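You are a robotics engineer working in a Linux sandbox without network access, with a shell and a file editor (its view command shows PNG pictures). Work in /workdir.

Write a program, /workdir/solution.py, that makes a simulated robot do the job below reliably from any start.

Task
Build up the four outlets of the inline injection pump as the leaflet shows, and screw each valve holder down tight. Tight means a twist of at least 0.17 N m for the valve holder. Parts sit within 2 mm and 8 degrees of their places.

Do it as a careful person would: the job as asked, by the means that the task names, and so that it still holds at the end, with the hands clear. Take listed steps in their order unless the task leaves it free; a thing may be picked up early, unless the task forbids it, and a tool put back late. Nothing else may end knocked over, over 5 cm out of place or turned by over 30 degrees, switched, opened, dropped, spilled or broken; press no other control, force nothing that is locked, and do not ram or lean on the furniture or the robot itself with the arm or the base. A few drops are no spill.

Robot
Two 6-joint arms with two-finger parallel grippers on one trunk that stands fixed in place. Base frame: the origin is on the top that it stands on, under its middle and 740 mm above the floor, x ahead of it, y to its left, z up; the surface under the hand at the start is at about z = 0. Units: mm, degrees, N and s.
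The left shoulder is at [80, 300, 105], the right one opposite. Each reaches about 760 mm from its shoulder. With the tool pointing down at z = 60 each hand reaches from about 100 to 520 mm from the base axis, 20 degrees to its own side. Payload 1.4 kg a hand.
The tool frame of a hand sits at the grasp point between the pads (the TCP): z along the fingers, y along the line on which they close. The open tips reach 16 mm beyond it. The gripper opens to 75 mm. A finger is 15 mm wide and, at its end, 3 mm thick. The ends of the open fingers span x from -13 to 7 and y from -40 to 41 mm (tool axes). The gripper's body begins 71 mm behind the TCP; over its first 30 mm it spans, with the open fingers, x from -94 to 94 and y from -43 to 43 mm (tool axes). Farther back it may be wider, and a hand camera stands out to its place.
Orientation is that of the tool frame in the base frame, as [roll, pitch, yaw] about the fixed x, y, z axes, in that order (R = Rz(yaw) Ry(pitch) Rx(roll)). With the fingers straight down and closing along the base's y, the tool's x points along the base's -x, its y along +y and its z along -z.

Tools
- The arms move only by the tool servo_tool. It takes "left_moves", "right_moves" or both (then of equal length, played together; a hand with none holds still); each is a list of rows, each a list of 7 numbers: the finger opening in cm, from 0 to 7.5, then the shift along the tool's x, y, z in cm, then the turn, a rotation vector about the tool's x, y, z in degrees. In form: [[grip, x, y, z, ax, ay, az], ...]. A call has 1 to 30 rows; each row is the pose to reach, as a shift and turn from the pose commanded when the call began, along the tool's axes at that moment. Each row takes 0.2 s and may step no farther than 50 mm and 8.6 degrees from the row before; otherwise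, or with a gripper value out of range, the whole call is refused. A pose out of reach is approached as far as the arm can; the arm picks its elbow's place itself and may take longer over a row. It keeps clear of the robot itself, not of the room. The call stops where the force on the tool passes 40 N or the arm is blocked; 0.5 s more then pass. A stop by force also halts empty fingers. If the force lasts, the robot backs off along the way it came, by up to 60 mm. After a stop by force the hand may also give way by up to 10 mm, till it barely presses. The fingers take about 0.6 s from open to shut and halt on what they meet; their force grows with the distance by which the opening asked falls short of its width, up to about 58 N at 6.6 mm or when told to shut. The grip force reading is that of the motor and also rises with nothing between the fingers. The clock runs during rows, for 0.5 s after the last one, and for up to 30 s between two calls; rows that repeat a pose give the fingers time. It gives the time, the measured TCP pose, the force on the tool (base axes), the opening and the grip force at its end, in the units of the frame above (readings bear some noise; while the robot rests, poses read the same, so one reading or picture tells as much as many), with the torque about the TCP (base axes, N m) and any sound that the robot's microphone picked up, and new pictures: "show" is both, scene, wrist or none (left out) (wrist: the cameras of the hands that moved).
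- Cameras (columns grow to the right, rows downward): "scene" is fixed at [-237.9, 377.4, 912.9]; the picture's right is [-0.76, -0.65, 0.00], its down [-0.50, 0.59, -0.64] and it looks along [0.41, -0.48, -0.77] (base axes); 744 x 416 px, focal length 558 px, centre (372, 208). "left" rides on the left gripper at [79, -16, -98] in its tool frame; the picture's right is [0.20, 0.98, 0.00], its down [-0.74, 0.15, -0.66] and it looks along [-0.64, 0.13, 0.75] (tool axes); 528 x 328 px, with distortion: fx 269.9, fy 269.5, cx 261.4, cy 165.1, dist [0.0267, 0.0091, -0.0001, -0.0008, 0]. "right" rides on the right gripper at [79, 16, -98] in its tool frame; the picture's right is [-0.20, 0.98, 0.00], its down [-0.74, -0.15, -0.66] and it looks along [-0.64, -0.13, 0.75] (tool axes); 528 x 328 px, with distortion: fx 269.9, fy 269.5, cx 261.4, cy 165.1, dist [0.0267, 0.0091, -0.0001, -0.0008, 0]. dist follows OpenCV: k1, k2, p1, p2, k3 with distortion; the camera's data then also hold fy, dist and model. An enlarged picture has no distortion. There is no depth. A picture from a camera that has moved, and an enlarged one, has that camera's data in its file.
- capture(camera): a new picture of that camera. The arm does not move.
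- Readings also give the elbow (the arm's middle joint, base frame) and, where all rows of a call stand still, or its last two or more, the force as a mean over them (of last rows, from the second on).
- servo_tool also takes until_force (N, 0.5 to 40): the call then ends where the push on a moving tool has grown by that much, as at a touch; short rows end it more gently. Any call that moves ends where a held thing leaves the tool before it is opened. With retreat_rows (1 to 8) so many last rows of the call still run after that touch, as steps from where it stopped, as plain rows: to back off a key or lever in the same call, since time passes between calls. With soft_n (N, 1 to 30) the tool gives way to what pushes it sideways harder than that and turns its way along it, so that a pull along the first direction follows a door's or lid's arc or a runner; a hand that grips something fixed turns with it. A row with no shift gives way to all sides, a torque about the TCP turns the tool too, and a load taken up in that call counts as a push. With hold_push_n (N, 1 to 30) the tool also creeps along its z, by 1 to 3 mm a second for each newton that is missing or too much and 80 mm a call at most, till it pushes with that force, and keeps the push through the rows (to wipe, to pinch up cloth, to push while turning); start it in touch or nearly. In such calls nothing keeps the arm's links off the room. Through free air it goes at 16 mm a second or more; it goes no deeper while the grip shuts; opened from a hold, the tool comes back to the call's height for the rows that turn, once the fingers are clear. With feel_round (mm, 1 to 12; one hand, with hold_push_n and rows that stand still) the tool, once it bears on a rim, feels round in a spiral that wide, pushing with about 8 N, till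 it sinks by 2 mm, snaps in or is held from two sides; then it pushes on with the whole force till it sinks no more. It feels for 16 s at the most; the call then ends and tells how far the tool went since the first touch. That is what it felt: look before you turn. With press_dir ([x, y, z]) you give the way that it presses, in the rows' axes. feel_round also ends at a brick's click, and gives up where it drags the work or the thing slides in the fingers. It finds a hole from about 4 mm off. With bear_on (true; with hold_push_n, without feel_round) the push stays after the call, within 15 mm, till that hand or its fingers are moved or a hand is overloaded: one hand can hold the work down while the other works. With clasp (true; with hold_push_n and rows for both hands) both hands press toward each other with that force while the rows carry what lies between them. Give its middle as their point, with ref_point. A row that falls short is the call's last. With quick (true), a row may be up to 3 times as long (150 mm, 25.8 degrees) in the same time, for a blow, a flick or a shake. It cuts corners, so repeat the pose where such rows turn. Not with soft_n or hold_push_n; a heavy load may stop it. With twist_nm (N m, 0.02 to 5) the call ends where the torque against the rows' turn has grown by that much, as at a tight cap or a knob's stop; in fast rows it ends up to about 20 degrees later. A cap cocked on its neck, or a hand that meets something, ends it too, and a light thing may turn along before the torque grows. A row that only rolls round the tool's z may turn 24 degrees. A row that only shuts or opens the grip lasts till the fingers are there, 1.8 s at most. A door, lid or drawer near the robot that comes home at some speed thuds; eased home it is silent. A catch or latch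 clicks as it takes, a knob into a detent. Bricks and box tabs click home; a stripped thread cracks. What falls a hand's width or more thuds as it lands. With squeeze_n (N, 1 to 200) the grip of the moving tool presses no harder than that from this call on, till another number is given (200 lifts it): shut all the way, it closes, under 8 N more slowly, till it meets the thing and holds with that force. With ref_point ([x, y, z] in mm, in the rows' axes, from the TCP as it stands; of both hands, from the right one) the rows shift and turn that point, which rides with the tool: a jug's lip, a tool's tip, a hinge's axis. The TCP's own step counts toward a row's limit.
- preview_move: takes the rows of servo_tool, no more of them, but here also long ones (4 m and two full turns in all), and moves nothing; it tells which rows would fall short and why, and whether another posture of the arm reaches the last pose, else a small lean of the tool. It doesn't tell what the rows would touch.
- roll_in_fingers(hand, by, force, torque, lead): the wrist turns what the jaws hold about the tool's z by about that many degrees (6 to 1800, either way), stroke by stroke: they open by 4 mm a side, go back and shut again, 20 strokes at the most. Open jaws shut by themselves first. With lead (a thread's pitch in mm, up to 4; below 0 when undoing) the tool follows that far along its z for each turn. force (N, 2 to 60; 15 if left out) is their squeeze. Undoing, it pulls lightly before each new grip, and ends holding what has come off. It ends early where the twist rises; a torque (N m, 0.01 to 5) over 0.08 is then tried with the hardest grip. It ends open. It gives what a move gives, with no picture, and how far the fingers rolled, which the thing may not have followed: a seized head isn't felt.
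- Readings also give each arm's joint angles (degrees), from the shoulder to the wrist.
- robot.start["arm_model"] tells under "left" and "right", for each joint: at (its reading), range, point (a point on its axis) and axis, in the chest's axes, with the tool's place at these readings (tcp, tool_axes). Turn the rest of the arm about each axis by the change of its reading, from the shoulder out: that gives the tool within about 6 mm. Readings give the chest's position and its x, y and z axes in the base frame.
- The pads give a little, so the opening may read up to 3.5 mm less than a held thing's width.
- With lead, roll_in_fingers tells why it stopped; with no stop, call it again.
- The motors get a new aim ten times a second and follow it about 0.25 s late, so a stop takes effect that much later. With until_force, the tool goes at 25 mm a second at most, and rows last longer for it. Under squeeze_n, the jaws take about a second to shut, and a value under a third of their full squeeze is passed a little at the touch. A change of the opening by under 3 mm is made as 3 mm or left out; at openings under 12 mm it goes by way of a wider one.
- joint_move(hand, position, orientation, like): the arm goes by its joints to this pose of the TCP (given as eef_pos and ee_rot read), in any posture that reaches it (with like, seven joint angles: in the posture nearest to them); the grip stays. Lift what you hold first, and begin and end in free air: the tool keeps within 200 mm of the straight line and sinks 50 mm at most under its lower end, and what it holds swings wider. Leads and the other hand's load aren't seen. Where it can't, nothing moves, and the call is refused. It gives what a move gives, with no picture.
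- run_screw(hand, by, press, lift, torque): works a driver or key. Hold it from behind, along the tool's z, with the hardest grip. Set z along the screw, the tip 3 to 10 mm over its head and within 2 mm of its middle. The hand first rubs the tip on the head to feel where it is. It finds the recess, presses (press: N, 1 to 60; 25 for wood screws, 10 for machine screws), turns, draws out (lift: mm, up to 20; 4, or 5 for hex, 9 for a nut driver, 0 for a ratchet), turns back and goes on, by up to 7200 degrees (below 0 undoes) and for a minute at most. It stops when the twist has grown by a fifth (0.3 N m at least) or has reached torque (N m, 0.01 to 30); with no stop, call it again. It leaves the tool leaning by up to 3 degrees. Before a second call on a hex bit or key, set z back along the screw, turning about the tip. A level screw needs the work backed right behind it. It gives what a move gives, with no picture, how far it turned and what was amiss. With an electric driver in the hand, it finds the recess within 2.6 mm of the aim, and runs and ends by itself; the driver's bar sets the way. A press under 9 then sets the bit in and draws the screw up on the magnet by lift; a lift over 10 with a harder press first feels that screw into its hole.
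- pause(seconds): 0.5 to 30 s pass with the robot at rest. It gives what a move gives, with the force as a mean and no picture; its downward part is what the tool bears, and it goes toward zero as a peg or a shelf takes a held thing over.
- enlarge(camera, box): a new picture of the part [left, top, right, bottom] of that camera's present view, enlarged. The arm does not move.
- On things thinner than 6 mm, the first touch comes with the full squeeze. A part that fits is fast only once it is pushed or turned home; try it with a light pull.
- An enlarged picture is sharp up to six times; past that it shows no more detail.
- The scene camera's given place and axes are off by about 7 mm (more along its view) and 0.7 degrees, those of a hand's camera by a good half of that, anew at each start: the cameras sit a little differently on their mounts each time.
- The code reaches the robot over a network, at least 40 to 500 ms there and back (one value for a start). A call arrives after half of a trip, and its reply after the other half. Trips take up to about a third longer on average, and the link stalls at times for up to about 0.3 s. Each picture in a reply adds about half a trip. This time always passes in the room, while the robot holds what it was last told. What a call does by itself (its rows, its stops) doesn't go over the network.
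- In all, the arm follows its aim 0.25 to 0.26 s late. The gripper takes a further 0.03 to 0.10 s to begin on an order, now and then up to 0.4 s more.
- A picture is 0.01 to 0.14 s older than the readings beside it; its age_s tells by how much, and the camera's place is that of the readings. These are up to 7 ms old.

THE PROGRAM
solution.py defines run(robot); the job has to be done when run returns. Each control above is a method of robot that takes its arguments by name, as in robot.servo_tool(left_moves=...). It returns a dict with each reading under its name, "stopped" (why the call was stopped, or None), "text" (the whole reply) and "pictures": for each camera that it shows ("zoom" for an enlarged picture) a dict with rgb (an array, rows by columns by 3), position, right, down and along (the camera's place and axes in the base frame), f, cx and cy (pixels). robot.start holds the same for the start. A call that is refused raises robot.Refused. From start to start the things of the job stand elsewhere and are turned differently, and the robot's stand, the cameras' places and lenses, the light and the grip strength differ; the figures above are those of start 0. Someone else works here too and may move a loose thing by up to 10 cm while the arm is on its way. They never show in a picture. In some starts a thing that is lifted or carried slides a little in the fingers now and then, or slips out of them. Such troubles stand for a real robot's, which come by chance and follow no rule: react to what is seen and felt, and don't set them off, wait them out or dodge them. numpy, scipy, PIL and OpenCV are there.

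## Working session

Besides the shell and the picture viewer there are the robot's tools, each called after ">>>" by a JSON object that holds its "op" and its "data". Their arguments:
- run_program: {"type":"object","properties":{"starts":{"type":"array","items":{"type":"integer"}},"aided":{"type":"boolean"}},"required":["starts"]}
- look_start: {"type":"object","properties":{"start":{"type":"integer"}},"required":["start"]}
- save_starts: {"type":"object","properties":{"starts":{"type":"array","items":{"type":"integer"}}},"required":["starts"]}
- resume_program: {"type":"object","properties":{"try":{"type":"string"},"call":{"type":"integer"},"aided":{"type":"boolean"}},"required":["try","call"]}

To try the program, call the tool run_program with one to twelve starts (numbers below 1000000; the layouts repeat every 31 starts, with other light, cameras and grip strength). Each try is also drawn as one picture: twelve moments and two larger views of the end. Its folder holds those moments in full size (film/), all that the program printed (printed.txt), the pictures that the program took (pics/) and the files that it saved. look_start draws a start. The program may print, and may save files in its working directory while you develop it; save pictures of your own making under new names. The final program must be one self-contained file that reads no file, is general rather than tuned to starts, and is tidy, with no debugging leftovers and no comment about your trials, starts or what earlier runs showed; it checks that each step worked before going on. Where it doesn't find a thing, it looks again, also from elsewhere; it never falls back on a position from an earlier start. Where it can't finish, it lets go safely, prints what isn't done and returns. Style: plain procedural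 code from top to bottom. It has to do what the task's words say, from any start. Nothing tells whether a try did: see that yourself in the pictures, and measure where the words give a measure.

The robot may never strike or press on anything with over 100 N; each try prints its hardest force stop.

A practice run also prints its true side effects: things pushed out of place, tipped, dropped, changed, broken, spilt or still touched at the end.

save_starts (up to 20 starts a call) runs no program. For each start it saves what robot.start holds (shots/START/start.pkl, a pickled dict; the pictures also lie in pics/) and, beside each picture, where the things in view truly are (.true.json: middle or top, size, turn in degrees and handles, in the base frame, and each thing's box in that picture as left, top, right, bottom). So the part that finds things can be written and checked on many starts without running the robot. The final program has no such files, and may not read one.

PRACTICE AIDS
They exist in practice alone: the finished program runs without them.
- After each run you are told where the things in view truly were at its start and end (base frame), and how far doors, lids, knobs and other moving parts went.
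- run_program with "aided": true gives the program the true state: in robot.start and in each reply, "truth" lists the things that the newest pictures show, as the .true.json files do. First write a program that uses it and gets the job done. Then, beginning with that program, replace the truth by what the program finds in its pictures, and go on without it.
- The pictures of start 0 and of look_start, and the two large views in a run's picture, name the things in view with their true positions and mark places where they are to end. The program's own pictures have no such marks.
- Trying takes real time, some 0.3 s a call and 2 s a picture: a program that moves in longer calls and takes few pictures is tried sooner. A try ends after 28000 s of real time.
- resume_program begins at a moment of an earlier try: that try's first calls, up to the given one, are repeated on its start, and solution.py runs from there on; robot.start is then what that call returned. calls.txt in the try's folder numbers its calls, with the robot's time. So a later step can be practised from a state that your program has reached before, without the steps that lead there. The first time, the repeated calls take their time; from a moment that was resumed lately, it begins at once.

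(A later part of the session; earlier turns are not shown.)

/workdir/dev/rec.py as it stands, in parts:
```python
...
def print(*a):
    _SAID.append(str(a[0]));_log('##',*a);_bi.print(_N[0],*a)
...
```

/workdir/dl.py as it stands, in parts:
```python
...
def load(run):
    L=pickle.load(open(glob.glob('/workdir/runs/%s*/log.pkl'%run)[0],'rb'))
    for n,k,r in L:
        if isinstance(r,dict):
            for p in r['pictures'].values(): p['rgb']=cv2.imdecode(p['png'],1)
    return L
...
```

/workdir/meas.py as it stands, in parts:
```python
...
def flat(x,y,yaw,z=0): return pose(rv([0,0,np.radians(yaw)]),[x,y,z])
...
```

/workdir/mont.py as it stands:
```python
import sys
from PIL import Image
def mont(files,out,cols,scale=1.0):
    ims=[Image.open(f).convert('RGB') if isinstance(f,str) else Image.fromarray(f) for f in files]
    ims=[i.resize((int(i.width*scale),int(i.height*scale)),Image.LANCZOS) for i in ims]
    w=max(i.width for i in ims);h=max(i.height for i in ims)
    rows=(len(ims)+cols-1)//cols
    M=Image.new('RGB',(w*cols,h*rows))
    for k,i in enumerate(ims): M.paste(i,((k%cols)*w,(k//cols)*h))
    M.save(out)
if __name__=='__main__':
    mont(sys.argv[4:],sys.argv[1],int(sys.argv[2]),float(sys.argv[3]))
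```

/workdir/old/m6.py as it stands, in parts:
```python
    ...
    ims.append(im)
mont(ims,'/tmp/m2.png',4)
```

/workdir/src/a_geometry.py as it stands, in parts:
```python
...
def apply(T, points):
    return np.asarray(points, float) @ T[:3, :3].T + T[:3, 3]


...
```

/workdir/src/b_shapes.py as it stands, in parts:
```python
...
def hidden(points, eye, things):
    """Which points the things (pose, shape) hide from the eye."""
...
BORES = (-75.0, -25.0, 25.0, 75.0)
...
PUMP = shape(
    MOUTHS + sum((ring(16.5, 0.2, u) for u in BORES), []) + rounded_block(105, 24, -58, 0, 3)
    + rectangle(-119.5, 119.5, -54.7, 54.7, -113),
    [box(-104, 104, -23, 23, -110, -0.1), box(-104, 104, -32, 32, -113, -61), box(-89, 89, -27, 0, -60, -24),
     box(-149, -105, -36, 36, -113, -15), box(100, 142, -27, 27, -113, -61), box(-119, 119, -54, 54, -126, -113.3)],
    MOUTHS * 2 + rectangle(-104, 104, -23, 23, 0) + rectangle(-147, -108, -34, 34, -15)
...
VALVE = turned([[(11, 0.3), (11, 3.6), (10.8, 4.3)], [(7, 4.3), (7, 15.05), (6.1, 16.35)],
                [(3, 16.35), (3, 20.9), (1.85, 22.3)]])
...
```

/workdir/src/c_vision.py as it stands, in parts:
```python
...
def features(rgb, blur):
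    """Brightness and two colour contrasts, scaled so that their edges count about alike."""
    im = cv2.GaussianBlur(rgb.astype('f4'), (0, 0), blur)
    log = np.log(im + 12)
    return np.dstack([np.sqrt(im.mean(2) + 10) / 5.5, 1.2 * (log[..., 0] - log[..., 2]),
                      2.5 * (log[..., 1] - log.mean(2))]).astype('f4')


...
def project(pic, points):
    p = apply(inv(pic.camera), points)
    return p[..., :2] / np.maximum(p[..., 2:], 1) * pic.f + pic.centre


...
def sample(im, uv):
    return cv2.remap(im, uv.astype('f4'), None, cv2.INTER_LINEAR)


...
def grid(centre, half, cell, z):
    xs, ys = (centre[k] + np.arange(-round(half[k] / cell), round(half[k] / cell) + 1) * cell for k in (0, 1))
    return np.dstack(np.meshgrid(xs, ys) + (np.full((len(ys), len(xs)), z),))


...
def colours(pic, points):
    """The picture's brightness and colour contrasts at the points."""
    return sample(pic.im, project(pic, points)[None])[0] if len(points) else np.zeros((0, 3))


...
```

```bash
cd /workdir && cat src/j_search.py src/m_main.py; cat dev/rec.py; cat mk.sh rs.sh py.sh ed.py dl.py
```

```text
# ---------------------------------------------------------------- searching for parts

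ANY_LEAN = (20, 40, 60, 75, 100, 120, 140, 160)


def resting(k, lean, heading):
    """The pose of a part that leans so, with its middle over the origin and its lowest point at height 0."""
    T = flat(0, 0, 0, heading) @ pose(turn=(0, lean, 0)) @ pose((0, 0, -k.height / 2))
    return shifted(T, -apply(T, k.form.corners)[:, 2].min())


def floor_under(points):
    """The height of the top that lies under each point."""
    heights = np.zeros(len(points))
    for anchor in (S.pump, S.board):
        p = apply(inv(anchor.pose), points)
        for planes in anchor.form.solids:
            walls, top = planes[np.abs(planes[:, 2]) < 0.1], planes[planes[:, 2].argmax()]
            inside = (p @ walls[:, :3].T + walls[:, 3]).max(1) < 0
            heights = np.maximum(heights, inside * (anchor.pose[2, 3] - top[3]))
    return heights


@functools.cache
def view_from(n, angle):
    """What shows of the n-th kind of part to an eye in its x-z plane, at an angle to its axis."""
    form = KINDS[n].form
    eye = form.middle + apply(pose(turn=(0, angle, 0)), (0, 0, 190))
    points, ways = outline(form.edges, 1.0, eye)
    shown = ~hidden(points, eye, [(np.eye(4), form)])
    return points[shown], ways[shown]


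def matches(pic, part, point):
    """Poses near the point at which the part's outline matches the picture, with their scores: for each top there
    and each lean, the best few."""
    k, cell, found = part.kind, 0.8, []
    n, size = [other is k for other in KINDS].index(True), int(k.form.radius * 1.5 / cell)
    shifts, eye = grid((0, 0), (22, 22), cell, 0), pic.camera[:3, 3]
    floor = floor_under((point + shifts).reshape(-1, 3)).reshape(shifts.shape[:2])
    for z, lean in itertools.product(np.unique(floor), k.rests + ANY_LEAN[:4 if k.reversible else 8]):
        poses = [pose((*point[:2], z)) @ resting(k, lean, heading)
                 for heading in range(0, 360, 360 if lean % 180 == 0 else 10 if 30 < lean < 150 else 30)]
        middle, scores = middle_of(k, poses[0]), []
        field = edge_field([pic], grid(middle, np.full(2, (len(floor) // 2 + size) * cell), cell, middle[2]), cell)
        for T in poses:
            x, y, up = apply(inv(T), eye) - k.form.middle
            points, ways = view_from(n, round(np.degrees(np.arctan2(np.hypot(x, y), up)) / 5) * 5)
            a, b = (apply(T @ flat(0, 0, 0, np.degrees(np.arctan2(y, x))), p) - eye for p in (points, points + 0.1 * ways))
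            a, b = (eye + p * (middle[2] - eye[2]) / p[:, 2:] for p in (a, b))
            scores.append(match(field, (a - middle) / cell, b - a, size) / len(a))
        scores = np.array(scores) * cv2.dilate((floor == z).astype('u1'), np.ones((17, 17))) * (floor <= z)
        for _ in range(6 if lean in k.rests else 1):
            m, i, j = np.unravel_index(scores.argmax(), scores.shape)
            found.append((scores[m, i, j], pose(shifts[i, j]) @ poses[m]))
            scores[:, norm(shifts - shifts[i, j], axis=2) < 5] = 0
    return found


def likeness(im, k, sheen=0.45):
    """From 0 to 1 for each pixel: how much it has the colour of that kind of part, which may shine so much brighter."""
    off = im - S.beige - k.colour
    off[..., 0] /= np.where(off[..., 0] > 0, sheen, 0.45)
    return np.exp(-0.5 * ((off / (1, 0.17, 0.09)) ** 2).sum(-1)).astype('f4')


def core(k, T):
    """Points inside a part at pose T."""
    return apply(T, k.form.middle + np.vstack([(k.form.corners - k.form.middle) * (0.8, 0.8, s) for s in (0.85, 0.4)]))


def plausible(pics, part, T):
    """From 0 to 1: whether there is room for the part at pose T, and a picture shows its colour, or glare, there."""
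    points, best = core(part.kind, T), 0
    holes = [bore(i)[:2, 3] for i in range(4)] + [apply(S.board.pose, (KINDS[0].home[0], v, 0))[:2] for v in COLUMNS]
    in_hole = norm(holes - middle_of(part.kind, T)[:2], axis=1).min() < 2.5
    if not in_hole and np.mean(distances(points, things(part)[1:] + [(flat(0, 0), TABLE)]) < -1) > 0.15:
        return 0.0
    for pic in pics:
        seen = colours(pic, points[shows(pic, points, things(part)) > 0])
        glare = seen[:, 0] > S.beige[0] + 0.2
        best = max(best, np.maximum(likeness(seen, part.kind, 0.8), 0.3 * glare).sum() / (len(seen) + 5))
    return min(1.0, best / 0.35)


def lined_up(pics, part, T):
    """Copies of the pictures with their cameras turned, as far as they are in doubt, so that they show the part at
    pose T. Also the level shift of the part that would do the same on the whole."""
    middle, copies, shifts = middle_of(part.kind, T), [], []
    doubts = np.minimum([pic.doubt + distances(middle[None], things()[:2], 200)[0] / 100 for pic in pics], 2.6)
    for pic, doubt in zip(pics, doubts):
        motion = align(pic, [(T, part.kind.form)], things(part), doubt)
        copies.append(SimpleNamespace(**{**vars(pic), 'camera': inv(motion) @ pic.camera}))
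        shifts.append(apply(motion, middle) - middle)
    return copies, pose(np.average(shifts, 0, doubts ** -2) * (1, 1, 0))


def judge(pics, part, T):
    """How well the part at pose T matches the pictures, each of which may be a little off, in outline and colour."""
    singly = [refit([pic], part, T, (1, 1, 1, 0.3, 0.3, 2), (1.2, 0.8, 0.6, 0.4)) for pic in pics]
    edges = sum(found.score * found.count for found in singly) / (sum(found.count for found in singly) + 20)
    return edges * plausible(pics, part, T)


def propped(part, T):
    """Whether the part at pose T has something to rest on at both sides of its middle."""
    form = part.kind.form
    skin = apply(T, form.middle + np.vstack([(form.corners - form.middle) * (1, 1, s) for s in (1, 0.6, 0.2)]))
    touching = skin[distances(skin, things(part) + [(flat(0, 0), TABLE)]) < 1.3] - middle_of(part.kind, T)
    along = touching[:, :2] @ unit(T[:2, 2])
    return (along < 0).any() and (along > 0).any()


def fit_loose(pics, part, T):
    """Fit a part from pose T on. If it does not rest on a flat top there, its lean is free and it counts for less."""
    k, leaning = part.kind, min(abs(lean_of(T) - rest) for rest in part.kind.rests) > 1
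    sigma = (3, 3, 3, 10, 10, 10) if leaning else (3, 3, 0.3, 0.2, 0.2, 10)
    pics, shift = lined_up(pics, part, T)
    found = max((refit(pics, part, T @ flat(0, 0, 0, spin), sigma, (2.5, 2, 1.5, 1.5, 1, 1, 0.7))
                 for spin in ((0, 20, 40) if k.form is HOLDER else (0,))), key=lambda found: found.score)
    found.score = judge(pics, part, found.pose) - leaning * (0.06 if propped(part, shift @ found.pose) else 0.15)
    found.pose = shift @ found.pose
    return found


def identify(pics, part, point):
    """The best fit of the part to near pictures of the place about the point."""
    k = part.kind
    starts = [bore(i, z) for i in range(4) if kind_due(i) is k for z in k.gates + (k.seat,)]
    starts += [S.board.pose @ flat(k.home[0], v, k.home[1]) for v in COLUMNS if k.home]
    starts = [T for T in starts if norm(T[:2, 3] - point[:2]) < 22]
    for pic in pics:
        ranked = [T for _, T in sorted(matches(pic, part, point), key=lambda m: -m[0] * plausible([pic], part, m[1]))]
        starts += ranked[:4] + [T for T in ranked[4:] if min(abs(lean_of(T) - rest) for rest in k.rests) < 1][:2]
    return max((fit_loose(pics, part, T) for T in starts), key=lambda found: found.score)


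def kind_due(i):
    """The kind of part that goes into bore i next."""
    return (KINDS + [None])[sum(p.bore == i for p in S.parts)]


def examine(point):
    """Look closely, from two sides, whether a missing part is near the point. If so, note it and give it."""
    views = views_of(point + grid((0, 0), (12, 12), 12, 4).reshape(-1, 3), 2, (165, 200, 260), things() + furniture(), 2.6)
    if not views:
        return None
    pics = [view[1] for view in register(views, point)]
    part, found = max(((part, identify(pics, part, point)) for part in {p.kind.name: p for p in missing()}.values()),
                      key=lambda entry: entry[1].score)
    if found.score < 0.38:
        return None
    k = part.kind
    put(part, found.pose)
    for i in range(4):
        x, y, z = (inv(bore(i, k.seat)) @ found.pose)[:3, 3]
        if kind_due(i) is k and np.hypot(x, y) < 3 and -5 < z < k.play:
            seat(part, i)
            part.place = flat(BORES[i], 0, k.seat + z * (k.form is HOLDER), yaw_of(inv(bore(i)) @ found.pose))
    return part


def missing():
    return [p for p in S.parts if not p.anchor and p is not S.held]


def silhouettes(pic, parts):
    """A mask of the picture, a little wider than the parts (pose, shape) that stand out from their tops."""
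    mask = np.zeros(pic.rgb.shape[:2], 'u1')
    for T, form in parts:
        corners = apply(T, form.middle + 1.15 * (form.corners - form.middle))
        if in_view(pic, corners[0], -60) and corners[:, 2].max() > floor_under(T[None, :3, 3])[0]:
            cv2.fillConvexPoly(mask, cv2.convexHull(project(pic, corners).astype('i4')), 1)
    return mask


def likelihood(pics, k, places):
    """For each place, how much the pictures show something new there that has the colour of that kind of part."""
    total, count = 0, 0.2
    for pic in pics:
        new = likeness(pic.im, k) * pic.changed * (1 - silhouettes(pic, things()[2:]))
        weight = shows(pic, places, things() + furniture())
        total += weight * sample(cv2.GaussianBlur(new, (0, 0), 5), project(pic, places).reshape(2, -1, 2)).ravel()
        count += weight
    return total / count


def search(pics, searched=()):
    """Examine the likeliest places for the missing parts, apart from those that pictures already searched show well."""
    cells = CELLS[(norm(CELLS - foot_of(S.arm), axis=2) < 560) & (CELLS[..., 0] > -40)]
    cells = cells[distances(cells + (0, 0, 4), furniture()) > 10]
    cells[:, 2] = floor_under(cells)
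    for k in KINDS:
        places, in_vain = np.vstack([cells + (0, 0, z) for z in (min(k.height, 8), min(k.height + 8, 26))]), 0
        open_to_doubt = np.ones(len(places))
        for pic in searched if any(p.kind is k and p.place is not None for p in missing()) else ():
            open_to_doubt *= (1 - shows(pic, places, things() + furniture())) ** 3
        while in_vain < 5 and any(p.kind is k for p in missing()):
            for point in S.in_vain:
                open_to_doubt[norm(places[:, :2] - point[:2], axis=1) < 20] = 0
            heat = likelihood(pics, k, places) * open_to_doubt
            if heat.max() < 0.05:
                break
            point = places[heat.argmax()]
            if not examine(point):
                S.in_vain.append(point)
                in_vain += 1


def look_again():
    """New pictures from the postures of the survey. Marked in them is what has changed, and where parts stood then."""
    pics = []
    for before in S.before:
        way = route(S.q, before.q, 75)
        if way and allowed(way):
            follow(way, 75, show='wrist')
            pics += register([pictures()], before.camera[:3, 3])[0]
            pics[-1].changed = changes(pics[-1], before) | silhouettes(pics[-1], S.at_first)
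    return pics


def take_stock(point):
    """After a trouble at the point: see whether the loose parts are in their places, and find those that are not."""
    pics = look_again()
    for part in [p for p in S.parts if p.anchor and p.bore is None]:
        T = pose_of(part)
        clear = [pic for pic in pics if shows(pic, apply(T, [(0, 0, part.kind.height)]), things(part))[0] > 0.3]
        if clear and max(judge([pic], part, T) for pic in lined_up(clear, part, T)[0]) < 0.35:
            part.anchor = None
            examine(middle_of(part.kind, T))
    search(pics)
    for centre in (point, *apply(S.pump.pose, [(0, 90, 0), (0, -90, 0)]), S.board.pose[:3, 3]):
        if missing():
            area = grid(centre, (140, 140), 20, 0).reshape(-1, 3)
            views = views_of(area + np.outer(floor_under(area) + 5, (0, 0, 1)), 3, (220, 300), things()[:2] + furniture())
            search([view[0] for view in register(views, centre)], pics)


# ---------------------------------------------------------------- the job

def take_one(k, i):
    """Take the nearest part of a kind that can be gripped for bore i."""
    S.fix, free = np.eye(4), [p for p in S.parts if p.kind is k and p.anchor and p.bore is None]
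    need(free, f'no {k.name} is to be found')
    for part in sorted(free, key=lambda p: norm(pose_of(p)[:3, 3] - foot_of(S.arm))):
        grip = plan(part, i)
        if grip:
            return take(part, *grip)
    S.barred = []
    lose(part, 'lies where the fingers cannot get at it')


def advance():
    """Do the next piece of the job: all four of a kind before the next kind, the far bore first. False when done."""
    for p in S.parts:
        if p.kind.form is HOLDER and p.bore is not None and not p.tight:
            screw(p)
            return True
    stage, _, i = min((sum(p.bore == i for p in S.parts), -norm(bore(i)[:2, 3] - S.board.pose[:2, 3]), i)
                      for i in range(4))
    if stage == len(KINDS):
        return False
    k = KINDS[stage]
    if not S.held:
        take_one(k, i)
    cost, yaw = into_bore(k, S.hold, i, obstacles())
    if cost < np.inf and S.held.misses < 2:
        fit_part(i, yaw)
    else:
        set_aside()
    return True


def recover(point):
    """After a trouble at the point: draw the hand out and up, and see anew where things are."""
    if not S.held and S.opening < 75:
        let_go(S.width + 8)
    rise(max(15, floor_under(point[None])[0] + (55 if S.held else 30) - fingertips()[2]))
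    if S.moved:
        anchor, S.moved = S.moved, None
        find_again(anchor)
    if S.last_seen is not None and missing():
        place, S.last_seen = S.last_seen, None
        examine(place)
    if not S.held and (missing() or S.knocked):
        S.knocked = False
        take_stock(point)


def build():
    """Work on till the job is done or too much has gone wrong."""
    trouble_at, troubles = None, 0
    for _ in range(120):
        try:
            if trouble_at is not None:
                recover(trouble_at)
                trouble_at = None
            if not advance():
                return
        except (RuntimeError, S.robot.Refused) as trouble:
            print(f'Trouble: {trouble}.')
            trouble_at, troubles = fingertips(), troubles + 1
            need(troubles < 20, 'too much has gone wrong')


def withdraw():
    """Set down what is held, and take the hand clear of the work."""
    if S.held:
        set_aside()
    travel(pose(foot_of(S.arm) + (210, 0, 215)) @ FLIP, 75)


def run(robot):
    begin(robot)
    for steps in ((survey, build), (withdraw,)):
        try:
            for step in steps:
                step()
        except (RuntimeError, robot.Refused) as trouble:
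            print(f'Stopped: {trouble}.')
    for i in range(4):
        lacking = [k.name for k in KINDS[sum(p.bore == i for p in S.parts):]]
        if lacking:
            print(f'Not done: outlet {i + 1} lacks its {", ".join(lacking)}.')
        elif not any(p.tight for p in S.parts if p.bore == i):
            print(f'Not done: the valve holder of outlet {i + 1} is not tight.')

# ======== practice-only recording wrapper
import pickle as _pk, time as _tm, traceback as _tb, os as _os, builtins as _bi, glob as _gl
np.set_printoptions(suppress=True,linewidth=200)
_LOG=[];_N=[0];_OUT=[None];_HOOK=globals().get('_HOOK',[]);_RESUME=globals().get('_RESUME')
_T0=[_tm.time()];_SAID=[];_LIMIT=globals().get('_LIMIT',3600);_TROUBLES=globals().get('_TROUBLES',5)
def _log(*a):
    if _OUT[0] is None: _OUT[0]=open('detail.txt','w')
    _bi.print('%4d'%_N[0],*a,file=_OUT[0],flush=True)
def print(*a):
    _SAID.append(str(a[0]));_log('##',*a);_bi.print(_N[0],*a)
def _pack(r):
    d=dict(r);d['pictures']={c:{**{k:v for k,v in p.items() if k!='rgb'},'png':cv2.imencode('.png',np.asarray(p['rgb']),[16,1])[1]} for c,p in r.get('pictures',{}).items()};return d
class _Rec:
    def __init__(s,r): s.r=r;s.start=r.start;s.Refused=r.Refused;_LOG.extend([('skip',{},'')]*_N[0]);_LOG.append(('start',{},_pack(r.start)))
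    def __getattr__(s,n):
        f=getattr(s.r,n)
        def g(**k):
            for h in _HOOK: k=h(n,k) or k
            if _tm.time()-_T0[0]>_LIMIT or sum(l.startswith('Trouble') for l in _SAID)>_TROUBLES: raise KeyboardInterrupt('dev limit')
            try: r=f(**k)
            except s.Refused as e: _log('REFUSED',n,e);raise
            _LOG.append((n,k,_pack(r)));_N[0]+=1
            if r.get('stopped'): _log('   [stopped: %s]'%r['stopped'])
            if n=='servo_tool' and any(w in r['text'] for w in('thud','crack','click')): _log('   [sound]',[l for l in r['text'].split(chr(10)) if any(w in l for w in('thud','crack','click'))])
            return r
        return g
def _ps(T): return '(%.1f %.1f %.1f lean %.0f head %.0f)'%(*T[:3,3],lean_of(T),np.degrees(np.arctan2(T[1,2],T[0,2])) if lean_of(T)>2 else yaw_of(T))
_ST=[]
def _trace(name,before=None,after=None):
    f=globals()[name]
    def g(*a,**k):
        if before: before(*a,**k)
        _ST.append(name);t=_tm.process_time()
        try: r=f(*a,**k)
        finally: _ST.pop()
        if after: after(r,_tm.process_time()-t,*a,**k)
        return r
    globals()[name]=g
def _tilt(h): return round(np.degrees(np.arctan2(h[0,2],-h[2,2])))
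def _traces():
    _trace('advance',lambda:_save('%d'%_N[0]))
    _trace('recover',lambda p:(setattr(S,'_at',p),_save('%d'%_N[0]),delattr(S,'_at'),_log('RECOVER',p.round())))
    _trace('survey',None,lambda r,t:_log('survey',S.cal.round(1),_ps(S.pump.pose),_ps(S.board.pose),'cpu %.0f'%t))
    _trace('plan',None,lambda r,t,p,i:_log('PLAN',p.kind.name,'bore',i,_ps(pose_of(p)),r and('tilt',_tilt(r[1]),'yaw',round(yaw_of(r[0])),r[2]),'cpu %.1f'%t))
    _trace('measure');_trace('locate',None,lambda r,t,pics,a,w=0:(not r.good or w or norm(r.x[:3])>2) and 'register' not in _ST and ('measure' not in _ST or w<4 and r.count>150) and 'locate_nearer' not in _ST and _log('     locate',a.name,w,r.x.round(1),round(r.score,2),r.count))
    _trace('refit',None,lambda r,t,pics,p,*a:_ST and _ST[-1] in('watch','sits') and _log('   ',_ST[-1],r.x.round(1),round(r.score,2),r.count,*(('err',untwist(inv(S._goal())@tool()).round(1)) if _ST[-1]=='watch' else())))
    _trace('watch');_trace('register');_trace('locate_nearer')
    _trace('take',lambda p,turn,hold,w:setattr(S,'_goal',lambda:pose_of(p)@turn@hold),lambda r,t,p,turn,hold,w:_log('  taken',untwist(hold@inv(S.hold)).round(1),S.width))
    _trace('fit',None,lambda r,t,*a:_ST and _ST[-1]=='check_hold' and a[4][0]<1 and setattr(S,'_h',(r.x.round(1),round(r.score,2))))
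    _trace('check_hold',lambda p:setattr(S,'_old',S.hold),lambda r,t,p:S._old is not S.hold and _log('    HOLD CHANGED',untwist(S._old@inv(S.hold)).round(1),*S._h))
    _trace('foot_in_bore',None,lambda r,t,i:_log('    foot',r.round(1),'held',*S._h,S.reply[S.arm.hand+'_force'],S.width))
    _trace('sits',None,lambda r,t,p,i:_log('  SITS' if r else '  NOT SITTING',p.kind.name,i,'clock',S.reply['clock']))
    _trace('tap',lambda *a:print('tap'))
    _trace('set_aside',lambda:print('set aside',S.held.kind.name,_tilt(S.hold)))
    _trace('turn_holder',None,lambda r,t,i,h,z,a,**k:_log('    turn',round(a),np.round(r,1),'Mz',twist_felt(),S.reply[S.arm.hand+'_force'],S.width))
    _trace('watch_holder',None,lambda r,t,*a,**k:_log('   holder',np.round(r,1)))
    _trace('screw',None,lambda r,t,p:_log('  TIGHT',p.bore,S.reply['clock']))
    _trace('identify',None,lambda r,t,pics,p,c:_log('    identify',p.kind.name,_ps(r.pose),round(r.score,2),'cpu %.1f'%t))
    _trace('examine',lambda c:(setattr(S,'_pt',c),_save('e%d'%_N[0]),_log('  examine',c.round())),lambda r,t,c:(_log if 'survey' in _ST else print)('examined',c.round(),r and (r.kind.name,_ps(pose_of(r)),r.bore)))
    _trace('search',None,lambda r,t,pics,*a:_log('  searched',len(pics),'cpu %.1f'%t,'missing',[p.kind.name for p in missing()]))
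    _trace('look_again',None,lambda r,t:_log('  looked again',len(r),'of',len(S.before)))
_run=run
def run(robot):
    t=_T0[0]=_tm.time();_traces()
    try:
        if _RESUME:
            _N[0]=_RESUME[1];_restore(_Rec(robot),*_RESUME)
            if '_resumed' in globals(): _resumed()
            else:
                if hasattr(S,'_at'):
                    try: recover(vars(S).pop('_at'))
                    except RuntimeError as e: print('Trouble',e)
                build();withdraw()
        else: _run(_Rec(robot))
    except KeyboardInterrupt: print('dev limit')
    except BaseException: print(_tb.format_exc()[-900:])
    print('clock',S.reply['clock'],'pics',sum(len(r['pictures']) for _,_,r in _LOG if isinstance(r,dict)),'real s',round(_tm.time()-t),'cpu',round(_tm.process_time()))
    _pk.dump(_LOG,open('log.pkl','wb'))
_NAMES=('PUMP','BOARD','BARREL','VALVE','WASHER','SPRING','HOLDER')
class _P(_pk.Pickler):
    def persistent_id(s,o):
        if o is getattr(S,'robot',None): return 'robot'
        if isinstance(o,SimpleNamespace):
            for n in _NAMES:
                if o is globals()[n]: return n
            for i,k in enumerate(KINDS):
                if o is k: return 'K%d'%i
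class _U(_pk.Unpickler):
    def persistent_load(s,n): return None if n=='robot' else KINDS[int(n[1])] if n[0]=='K' else globals()[n]
def _save(name):
    _P(open('ck_%s.pkl'%name,'wb')).dump({**vars(S),'reply':None,'_goal':None,'_n':_N[0]});_log('ck')
def _restore(robot,run,name):
    d=_U(open(_gl.glob('/workdir/runs/%s*/ck_%s.pkl'%(run,name))[0],'rb')).load();vars(S).update({'back':0,'lag':0,'last_seen':None,'knocked':False,**d});S.robot=robot;note(robot.start)
    for p in S.before+[S.lens]: p.field=cv2.GaussianBlur(directions(p.im),(0,0),1.6);p.doubt=2.6
#!/bin/bash
# mk.sh [extra files]  -> solution.py with the practice wrapper
cd /workdir; cat src/[a-y]_*.py "$@" dev/rec.py > solution.py; python3 -m py_compile solution.py && wc -l solution.py
#!/bin/bash
# rs.sh run call [extra python]  -> solution.py that resumes from that checkpoint
cd /workdir; printf "\n\n_RESUME=('$1',$2)\n$3\n" > /tmp/res.py; ./mk.sh /tmp/res.py
#!/bin/bash
cd /workdir; PYTHONPATH=$PYTHONPATH:/workdir python3 "$@"
def sub(f,a,b):
    f='/workdir/src/'+f if '/' not in f else f
    s=open(f).read();assert s.count(a)==1,(f,s.count(a),a[:60]);open(f,'w').write(s.replace(a,b))
def redo(f,name,new):
    "replace the top-level function name by new text ('' removes it)"
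    import re
    f='/workdir/src/'+f if '/' not in f else f
    s=open(f).read();m=re.search(r'^(@[^\n]*\n)?def %s\(.*?(?=^\S|\Z)'%name,s,re.S|re.M);assert m,name
    open(f,'w').write(s[:m.start()]+(new.strip('\n')+'\n\n\n' if new else '')+s[m.end():])
import pickle,glob,time,sys
exec(''.join(open(f).read() for f in sorted(glob.glob('/workdir/src/[a-y]_*.py'))))
from mont import mont
np.set_printoptions(linewidth=200,suppress=True)
def load(run):
    L=pickle.load(open(glob.glob('/workdir/runs/%s*/log.pkl'%run)[0],'rb'))
    for n,k,r in L:
        if isinstance(r,dict):
            for p in r['pictures'].values(): p['rgb']=cv2.imdecode(p['png'],1)
    return L
def draw(pic,things,others=[],s=2,im=None,col=(255,0,255)):
    if im is None: im=cv2.resize(pic.rgb,None,fx=s,fy=s,interpolation=cv2.INTER_CUBIC)
    p,w=seen_edges(pic,things,others)
    for u in (project(pic,p)+.5)*s-.5: cv2.circle(im,(int(u[0]*16),int(u[1]*16)),12,col,-1,cv2.LINE_AA,4)
    return im
def sheet(L,calls,out='/tmp/m1.png',cols=3,scale=1):
    ims=[]
    for c in calls:
        for p in L[c][2]['pictures'].values():
            im=p['rgb'].copy();cv2.putText(im,str(c),(4,14),0,.5,(255,0,255),2);ims.append(im)
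    mont(ims,out,cols,scale)
def track(L,show=None):
    begin(SimpleNamespace(start=L[0][2]));C=reading();out=[]
    for i,(n,k,r) in enumerate(L):
        if n!='servo_tool' or isinstance(r,str) or 'right_moves' not in k: continue
        q0=S.q;note(r);rows=np.array(k['right_moves']);path=[C@twist(x[1:]*(10,10,10,1,1,1)) for x in rows];C=path[-1]
        if r['stopped']: C=reading()
        qs=[];q=q0
        for P in path:
            z=solve(chain,P,q,S.arm.limits+[[-20],[20]]);q=q if z is None else z;qs.append(q)
        out.append((i,q0,np.array(qs),S.q))
        if show and i in show: print(i,len(rows),r['clock'],reading()[:3,3],'e',(reading()[:3,3]-C[:3,3]).round(1),'dq',(S.q-qs[-1]).round(2),'last',(qs[-1]-qs[max(-len(qs),-6)]).round(2),r['right_force'],r['right_width'],r['right_grip_force'],(r['stopped'] or '')[:40])
    return out
class _U(pickle.Unpickler):
    def persistent_load(s,n): return None if n=='robot' else KINDS[int(n[1])] if n[0]=='K' else globals()[n]
def ck(run,name):
    vars(S).update(_U(open(glob.glob('/workdir/runs/%s*/ck_%s.pkl'%(run,name))[0],'rb')).load())
def pics_at(L,c):
    "hand pictures of call c (a move with show) and of the enlargements that follow"
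    k=c
    while 'right_eef_pos' not in L[k][2]: k-=1
    note(L[k][2]);out=[]
    for j in range(c,len(L)):
        if j>c and L[j][0] not in('enlarge','capture'): break
        for n,p in L[j][2]['pictures'].items():
            if n=='right' or n=='zoom' and L[j][1]['camera']=='right': out.append(hand_picture(p,S.q,S.width))
    return out
_ck=ck
def ck(run,name):
    _ck(run,name);S.back=getattr(S,'back',0);S.lag=0
    for p in S.parts: p.kind=[k for k in KINDS if k.name==p.kind.name][0]
```

```bash
cd /workdir && ls -la keep runs | head -70; cat t14.py; cat t16.py; df -h /workdir | tail -1; nproc; free -g
```

```text
keep:
total 9860
drwxr-xr-x  2 agent agent   4096 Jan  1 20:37 .
drwxr-xr-x 11 agent agent   4096 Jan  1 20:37 ..
-rw-r--r--  1 agent agent 226484 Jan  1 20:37 track11.pkl
-rw-r--r--  1 agent agent 421789 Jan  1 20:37 track3.pkl
-rw-r--r--  1 agent agent 520505 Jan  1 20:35 w_0_0.pkl
-rw-r--r--  1 agent agent 520505 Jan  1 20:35 w_0_1.pkl
-rw-r--r--  1 agent agent 520505 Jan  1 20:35 w_0_2.pkl
-rw-r--r--  1 agent agent 520505 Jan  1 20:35 w_0tapped_0.pkl
-rw-r--r--  1 agent agent 520505 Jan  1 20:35 w_0tapped_1.pkl
-rw-r--r--  1 agent agent 520505 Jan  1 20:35 w_0tapped_2.pkl
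-rw-r--r--  1 agent agent 520505 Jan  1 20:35 w_1_0.pkl
-rw-r--r--  1 agent agent 520505 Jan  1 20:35 w_1_1.pkl
-rw-r--r--  1 agent agent 520505 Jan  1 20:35 w_1_2.pkl
-rw-r--r--  1 agent agent 520505 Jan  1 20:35 w_1tapped_0.pkl
-rw-r--r--  1 agent agent 520505 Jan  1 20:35 w_1tapped_1.pkl
-rw-r--r--  1 agent agent 520505 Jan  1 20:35 w_1tapped_2.pkl
-rw-r--r--  1 agent agent 520505 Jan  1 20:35 w_2_0.pkl
-rw-r--r--  1 agent agent 520505 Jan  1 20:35 w_2_1.pkl
-rw-r--r--  1 agent agent 520505 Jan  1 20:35 w_2_2.pkl
-rw-r--r--  1 agent agent 520505 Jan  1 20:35 w_3_0.pkl
-rw-r--r--  1 agent agent 520505 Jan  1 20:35 w_3_1.pkl
-rw-r--r--  1 agent agent 520505 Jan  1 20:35 w_3_2.pkl

runs:
total 160
drwxr-xr-x 38 agent agent  4096 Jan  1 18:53 .
drwxr-xr-x 11 agent agent  4096 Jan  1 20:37 ..
drwxr-xr-x  2 agent agent  4096 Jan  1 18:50 001_start0
drwxr-xr-x  2 agent agent  4096 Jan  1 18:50 003_start1
drwxr-xr-x  2 agent agent  4096 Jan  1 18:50 004_start1
drwxr-xr-x  2 agent agent  4096 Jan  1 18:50 005_start1
drwxr-xr-x  2 agent agent  4096 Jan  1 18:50 006_start1
drwxr-xr-x  2 agent agent  4096 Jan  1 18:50 007_start1
drwxr-xr-x  2 agent agent  4096 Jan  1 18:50 008_start1
drwxr-xr-x  2 agent agent  4096 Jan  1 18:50 009_start1
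drwxr-xr-x  2 agent agent  4096 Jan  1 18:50 010_start2
drwxr-xr-x  2 agent agent  4096 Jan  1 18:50 011_start1
drwxr-xr-x  2 agent agent  4096 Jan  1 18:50 011_start4
drwxr-xr-x  2 agent agent  4096 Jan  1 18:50 011_start5
drwxr-xr-x  2 agent agent  4096 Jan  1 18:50 011_start7
drwxr-xr-x  2 agent agent  4096 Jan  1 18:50 012_start2
drwxr-xr-x  2 agent agent  4096 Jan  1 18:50 013_start2
drwxr-xr-x  2 agent agent  4096 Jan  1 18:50 014_start2
drwxr-xr-x  2 agent agent  4096 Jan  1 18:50 015_start2
drwxr-xr-x  2 agent agent  4096 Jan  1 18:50 016_start2
drwxr-xr-x  2 agent agent  4096 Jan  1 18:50 017_start2
drwxr-xr-x  2 agent agent  4096 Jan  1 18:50 018_start4
drwxr-xr-x  2 agent agent  4096 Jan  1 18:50 019_start0
drwxr-xr-x  2 agent agent  4096 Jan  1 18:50 019_start3
drwxr-xr-x  2 agent agent  4096 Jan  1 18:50 020_start0
drwxr-xr-x  2 agent agent  4096 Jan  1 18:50 020_start6
drwxr-xr-x  2 agent agent  4096 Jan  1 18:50 021_start0
drwxr-xr-x  2 agent agent  4096 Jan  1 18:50 022_start0
drwxr-xr-x  2 agent agent  4096 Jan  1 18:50 022_start6
drwxr-xr-x  2 agent agent  4096 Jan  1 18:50 023_start6
drwxr-xr-x  2 agent agent  4096 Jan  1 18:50 024_start6
drwxr-xr-x  2 agent agent  4096 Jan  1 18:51 025_start0
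drwxr-xr-x  2 agent agent  4096 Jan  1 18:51 025_start1
drwxr-xr-x  2 agent agent  4096 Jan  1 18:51 026_start0
drwxr-xr-x  2 agent agent  4096 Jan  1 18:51 026_start1
drwxr-xr-x  2 agent agent  4096 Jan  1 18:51 026_start2
drwxr-xr-x  4 agent agent  4096 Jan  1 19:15 027_start11
drwxr-xr-x  4 agent agent 12288 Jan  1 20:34 027_start3
from dl import *
ims=[]
for f in sorted(glob.glob('keep/w_*.pkl')):
    if 'tapped' in f: continue
    d=pickle.load(open(f,'rb'));p=d['pic'];p.im=features(p.rgb,0.8);B=d['pump']@flat(BORES[d['i']],0,0);eye=p.camera[:3,3]
    g=grid((0,0),(18,18),0.18,-6.8);pts=apply(B,g)
    red=sample(p.im,project(p,pts))[...,1]
    r=norm(g[...,:2],axis=2)
    hv=hidden(pts.reshape(-1,3),eye,[(B@flat(0,0,-12.7),VALVE)]).reshape(r.shape)
    e=apply(inv(B),eye);m=g+(e-g)*((-1-g[...,2:])/(e[2]-g[...,2:]));hm=norm(m[...,:2],axis=2)>11.45
    im=cv2.applyColorMap((red*150+30).clip(0,255).astype('u1'),cv2.COLORMAP_JET)[...,::-1].copy()
    for mask in (r<11.1,r<7.45,hv,hm):
        edge=cv2.morphologyEx(mask.astype('u1'),cv2.MORPH_GRADIENT,np.ones((2,2)))>0;im[edge]=255 if mask is not hm else 0
    cv2.putText(im,f[7:-4],(2,12),0,.45,(255,0,255),1);ims.append(im)
mont(ims,'/tmp/m1.png',6,1)
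from dl import *
L=load('027_start3')
T=track(L[:1200]);pickle.dump(T,open('keep/track3.pkl','wb'))
/dev/vda        252G   34G   48G  41% /
2
               total        used        free      shared  buff/cache   available
Mem:               3           0           3           0           0           3
Swap:              0           0           0
```

```bash
cd /workdir && cat > t17.py <<'EOF'
from dl import *
ims=[]
for f in sorted(glob.glob('keep/w_*.pkl')):
    d=pickle.load(open(f,'rb'));p=d['pic'];p.im=features(p.rgb,0.8);B=d['pump']@flat(BORES[d['i']],0,0);eye=p.camera[:3,3]
    g=grid((0,0),(18,18),0.18,-6.8);pts=apply(B,g)
    im=sample(p.rgb,project(p,pts)).copy()
    e=apply(inv(B),eye)
    cv2.putText(im,f[7:-4]+' %d'%np.degrees(np.arctan2(norm(e[:2]),e[2])),(2,12),0,.45,(255,0,255),1);ims.append(im)
mont(ims,'/tmp/m2.png',6,1)
EOF
./py.sh t14.py; ./py.sh t17.py; du -sh runs/027*
```

```text
3.9G	runs/027_start11
28G	runs/027_start3
```

View /tmp/m1.png

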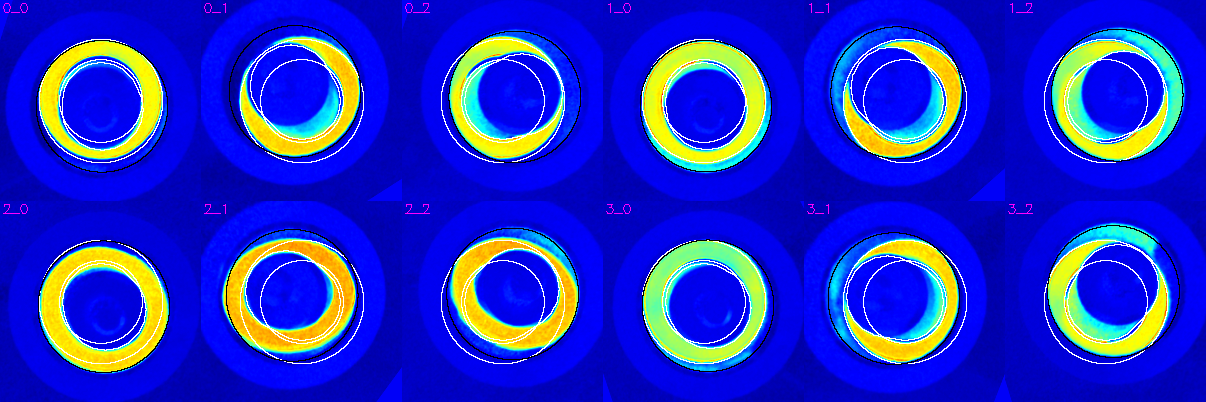

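View /tmp/m2.png

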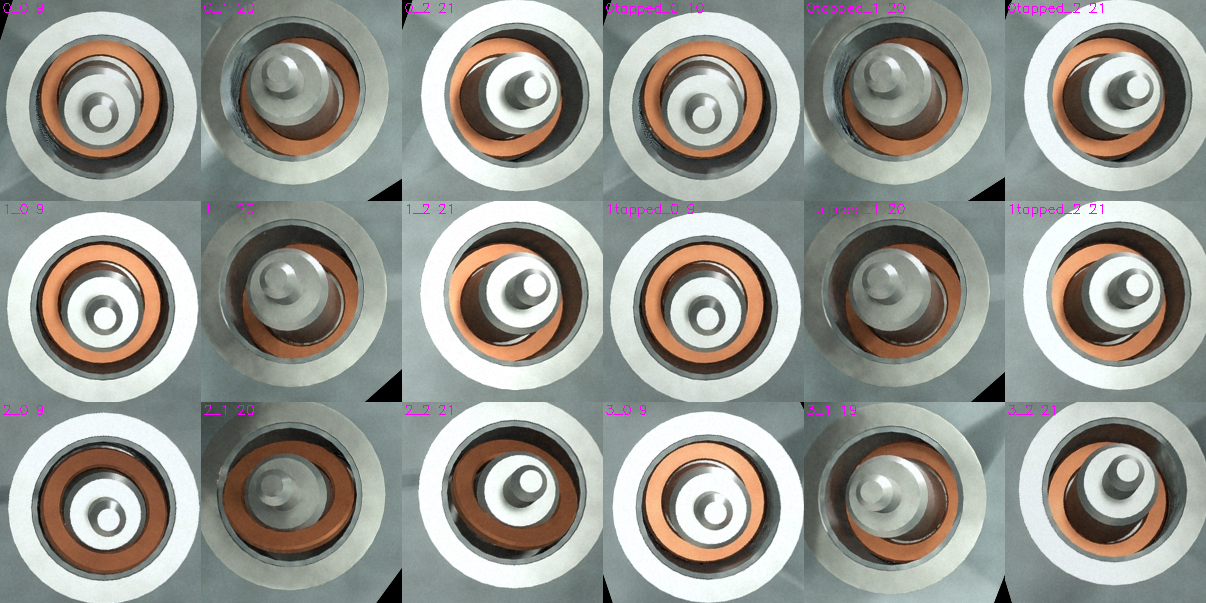

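```bash
cd /workdir && rm -f runs/027_start3/ck_*; cat > t18.py <<'EOF'
from dl import *
for f in sorted(glob.glob('keep/w_*.pkl')):
    d=pickle.load(open(f,'rb'));p=d['pic'];p.im=features(p.rgb,0.8);B=d['pump']@flat(BORES[d['i']],0,0);eye=p.camera[:3,3]
    places=apply(B,grid((0,0),(17,17),0.5,0).reshape(-1,3));red=colours(p,places)[:,1]-d['beige'][1]
    out=[]
    zs=np.arange(-10,12,1.5)
    for z in zs:
        q=eye+(places-eye)*(B[2,3]+z-eye[2])/(B[2,3]-eye[2])
        r=norm(q[:,:2]-B[:2,3],axis=1)
        m=(7.45<r)&(r<11.1)&~hidden(q,eye,[(d['pump'],PUMP),(B@flat(0,0,-12.7),VALVE)])
        out.append((np.corrcoef(m,red)[0,1],np.median(red[m])))
    out=np.array(out);k=out[:,0].argmax();e=apply(inv(B),eye)
    print(f[7:-4].ljust(10),round(np.degrees(np.arctan2(norm(e[:2]),e[2]))),'z',zs[k],out[k].round(2),(out[:,0]*100).astype(int))
EOF
./py.sh t18.py
cat > t19.py <<'EOF'
from dl import *
for f in ('keep/track11.pkl','keep/track3.pkl'):
    T=pickle.load(open(f,'rb'))
    B=[];far=[]
    for i,q0,qs,q in T:
        rock=len(qs)>=6 and np.abs((qs[-2]-qs[-1])-0.2*np.array([0.5,0.4,-0.8,0.6,0.8,0.8])).max()<0.06
        B.append((i,rock,q-qs[-1],norm(qs[-1]-q0),q))
    R=[b for b in B if b[1]]
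    b=np.array([x[2] for x in R]);print(f,len(B),len(R),'mean',b.mean(0).round(2),'sd',b.std(0).round(2))
    near=np.array([x[3]<8 for x in R])
    print(' near',near.sum(),b[near].mean(0).round(2),b[near].std(0).round(2))
    for name,g in (('zero',0),('ema.1',.1),('ema.2',.2),('ema.35',.35),('ema.5',.5),('last',1)):
        m=np.zeros(6);E=[]
        for x in b: E.append(x-m);m=m+g*(x-m)
        E=np.array(E)[near];print('  ',name,np.sqrt((E**2).mean(0)).round(2))
    E=(b[1:]-0.3*b[:-1])[near[1:]];print('   0.3last',np.sqrt((E**2).mean(0)).round(2))
    if '11' in f:
        for x in R[18:60]: print(x[0],x[2].round(2),round(x[3],1),x[4].round())
EOF
./py.sh t19.py
```

```text
0_0        10 z -7.0 [0.86 0.67] [15 22 85 83 80 78 77 76 70 65 58 51 45 41 37]
0_1        20 z -5.5 [0.79 0.71] [ 4 19 76 78 76 71 68 66 59 50 42 35 29 24 19]
0_2        21 z -5.5 [0.78 0.64] [ 4 20 76 78 76 74 72 72 63 53 43 36 28 23 17]
0tapped_0  10 z -7.0 [0.86 0.67] [15 20 85 82 79 78 76 75 69 63 56 50 44 39 36]
0tapped_1  20 z -5.5 [0.78 0.71] [ 8 19 76 78 75 71 68 66 59 50 41 35 29 24 20]
0tapped_2  21 z -5.5 [0.78 0.64] [ 7 21 76 78 76 74 73 72 64 53 45 37 29 24 18]
1_0        10 z 0.5 [0.92 0.61] [ 8 26 83 87 88 89 89 91 89 85 80 74 68 62 56]
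1_1        20 z -7.0 [0.79 0.73] [10 22 78 74 71 71 71 70 63 54 47 40 33 27 21]
1_2        21 z 0.5 [0.85 0.44] [ 9 23 70 72 74 77 81 85 79 69 57 47 36 26 20]
1tapped_0  10 z 0.5 [0.92 0.61] [11 26 83 87 88 88 89 91 88 84 79 73 68 62 55]
1tapped_1  20 z -7.0 [0.78 0.72] [10 22 77 74 72 71 71 71 64 55 47 40 33 27 22]
1tapped_2  21 z 0.5 [0.86 0.44] [ 4 22 70 72 75 78 81 85 80 70 58 48 37 27 21]
2_0        10 z 2.0 [0.92 0.71] [13 22 77 81 83 87 90 92 92 88 84 79 73 68 63]
2_1        20 z 0.5 [0.84 0.77] [ 4 18 63 70 75 79 83 84 80 71 60 50 42 33 26]
2_2        21 z 0.5 [0.8  0.72] [ 6 20 56 65 70 75 78 80 78 72 65 56 47 38 30]
3_0        10 z -5.5 [0.88 0.48] [15 27 86 87 87 86 86 86 81 76 71 65 59 53 47]
3_1        20 z -7.0 [0.81 0.71] [ 8 23 80 77 76 75 75 75 67 57 47 40 32 25 20]
3_2        22 z 0.5 [0.79 0.47] [ 6 21 73 77 77 77 78 79 73 64 53 43 34 26 20]
keep/track11.pkl 357 170 mean [ 0.    0.02 -0.   -0.    0.01 -0.  ] sd [0.14 0.15 0.23 0.19 0.13 0.14]
 near 101 [ 0.01  0.05 -0.02  0.   -0.    0.  ] [0.12 0.14 0.24 0.21 0.11 0.14]
   zero [0.12 0.15 0.24 0.21 0.11 0.14]
   ema.1 [0.12 0.14 0.23 0.18 0.11 0.14]
   ema.2 [0.12 0.14 0.23 0.18 0.11 0.14]
   ema.35 [0.13 0.15 0.24 0.18 0.12 0.14]
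   ema.5 [0.14 0.16 0.25 0.18 0.12 0.15]
   last [0.18 0.19 0.3  0.2  0.15 0.18]
   0.3last [0.13 0.14 0.23 0.18 0.11 0.14]
56 [ 0.09  0.2   0.12 -0.21  0.15  0.09] 96.4 [ -1. -46. 134.  76.  57.  49.]
60 [-0.09 -0.01 -0.11  0.1  -0.21 -0.14] 20.1 [ 75. -25. 121.  73.  92. -90.]
64 [ 0.48  0.   -0.05  0.07  0.16  0.12] 0.7 [ 42. -37. 128.  58.  69.  78.]
75 [-0.06  0.6  -0.8   0.41 -0.01  0.08] 1.8 [67. 52. 42. 71. 87. -1.]
77 [ 0.02  0.33 -0.32  0.23 -0.02 -0.12] 10.6 [68. 50. 46. 68. 90.  7.]
79 [ 0.1  -0.1  -0.1  -0.08 -0.09 -0.23] 4.7 [68. 49. 46. 68. 91. 11.]
81 [ 0.    0.11 -0.44  0.14  0.07  0.21] 1.8 [68. 49. 47. 67. 91. 10.]
88 [ 0.33  0.34 -0.2   0.22 -0.02  0.16] 1.0 [ 10. -24. 109.  81.  92.  12.]
90 [-0.16  0.27 -0.2   0.22 -0.16 -0.22] 4.5 [ 12. -25. 111.  79.  93.  13.]
94 [-0.13  0.23 -0.29  0.39 -0.12  0.17] 5.9 [ 12. -27. 117.  75.  94.  14.]
96 [ 0.24  0.24 -0.18  0.24  0.02  0.11] 0.5 [ 13. -27. 117.  75.  94.  14.]
104 [ 0.29  0.13 -0.12  0.11  0.07  0.16] 79.3 [-37. -39. 126.  69.  63.  64.]
111 [ 0.08  0.18 -0.46  0.1   0.02  0.01] 2.9 [63. 48. 50. 62. 89.  4.]
113 [ 0.07  0.31 -0.61  0.26  0.08  0.19] 0.8 [63. 48. 50. 62. 89.  4.]
115 [ 0.07 -0.    0.43 -0.09 -0.05  0.09] 1.2 [63. 47. 51. 61. 89.  3.]
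117 [-0.07 -0.16  0.09 -0.27 -0.15 -0.08] 1.3 [63. 47. 50. 61. 89.  3.]
122 [ 0.    0.18 -0.36  0.2  -0.19  0.03] 2.0 [63. 49. 42. 68. 89.  3.]
125 [ 0.06  0.22 -0.25  0.41  0.07  0.18] 3.6 [63. 47. 51. 61. 89.  3.]
127 [ 0.04  0.12 -0.52  0.31 -0.07  0.  ] 0.7 [63. 47. 50. 61. 88.  2.]
129 [-0.    0.22 -0.02 -0.05  0.01 -0.13] 0.5 [63. 47. 51. 61. 88.  2.]
131 [-0.04  0.22 -0.51  0.23 -0.04  0.24] 1.3 [63. 47. 50. 62. 88.  1.]
140 [-0.02  0.08 -0.13  0.41 -0.23  0.01] 1.7 [ 27. -25. 110.  77.  94.  19.]
142 [ 0.07 -0.06 -0.07  0.28 -0.   -0.06] 0.8 [ 27. -25. 110.  76.  95.  19.]
146 [ 0.11  0.19 -0.11  0.33 -0.01 -0.02] 6.4 [ 27. -27. 116.  72.  95.  19.]
154 [ 0.46 -0.13  0.16 -0.11  0.16  0.37] 75.4 [-17. -38. 126.  65.  65.  70.]
157 [-0.03  0.05 -0.37  0.05 -0.1  -0.01] 155.4 [58. 46. 48. 60. 87. -1.]
160 [ 0.03 -0.03  0.11 -0.19  0.13  0.12] 1.1 [58. 45. 55. 54. 87. -1.]
162 [ 0.1  -0.06  0.09 -0.07  0.08  0.09] 0.2 [58. 45. 55. 54. 87. -1.]
164 [ 0.09  0.02 -0.07  0.06  0.11  0.08] 0.4 [58. 45. 55. 54. 87. -1.]
166 [ 0.02 -0.01  0.09  0.05 -0.15 -0.02] 0.4 [58. 45. 55. 54. 86. -1.]
172 [-0.05 -0.13  0.2   0.09 -0.28 -0.25] 103.8 [ 43. -23. 108.  73. 102.  33.]
174 [ 0.01 -0.13  0.23  0.1  -0.1  -0.17] 1.6 [ 43. -23. 110.  72. 102.  33.]
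176 [ 0.13  0.16 -0.16  0.3  -0.18 -0.03] 0.5 [ 43. -23. 109.  72. 102.  33.]
180 [ 0.03  0.11 -0.12  0.42  0.02  0.12] 6.4 [ 43. -24. 116.  67. 102.  33.]
182 [0.11 0.05 0.06 0.34 0.1  0.21] 0.5 [ 43. -25. 116.  67. 102.  33.]
190 [ 0.39  0.1  -0.09  0.07  0.54  0.18] 70.6 [  2. -33. 125.  59.  68.  76.]
193 [-0.1  -0.1  -0.23  0.21 -0.12  0.04] 145.2 [53. 46. 51. 53. 84. -5.]
196 [ 0.07  0.15 -0.22  0.11 -0.15 -0.04] 1.4 [54. 45. 57. 48. 84. -5.]
198 [ 0.15  0.03 -0.18  0.21  0.17  0.11] 0.9 [53. 45. 57. 48. 84. -5.]
200 [ 0.06 -0.02 -0.05  0.16  0.19  0.02] 0.6 [53. 45. 57. 48. 84. -5.]
206 [ 0.09 -0.14  0.14  0.32  0.11 -0.  ] 99.5 [ 53. -20. 108.  66. 105.  32.]
208 [-0.02 -0.02  0.11  0.32 -0.22 -0.17] 1.9 [ 53. -20. 110.  65. 105.  32.]
keep/track3.pkl 647 327 mean [-0.   -0.06  0.05  0.06 -0.01 -0.02] sd [0.17 0.19 0.22 0.31 0.18 0.19]
 near 186 [ 0.   -0.1  -0.02  0.17 -0.02 -0.02] [0.13 0.2  0.21 0.35 0.2  0.17]
   zero [0.13 0.22 0.21 0.39 0.21 0.17]
   ema.1 [0.13 0.19 0.21 0.35 0.2  0.16]
   ema.2 [0.13 0.19 0.21 0.34 0.18 0.15]
   ema.35 [0.14 0.19 0.21 0.33 0.17 0.15]
   ema.5 [0.14 0.19 0.21 0.31 0.17 0.15]
   last [0.17 0.21 0.24 0.29 0.18 0.16]
   0.3last [0.13 0.2  0.19 0.33 0.18 0.15]
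```

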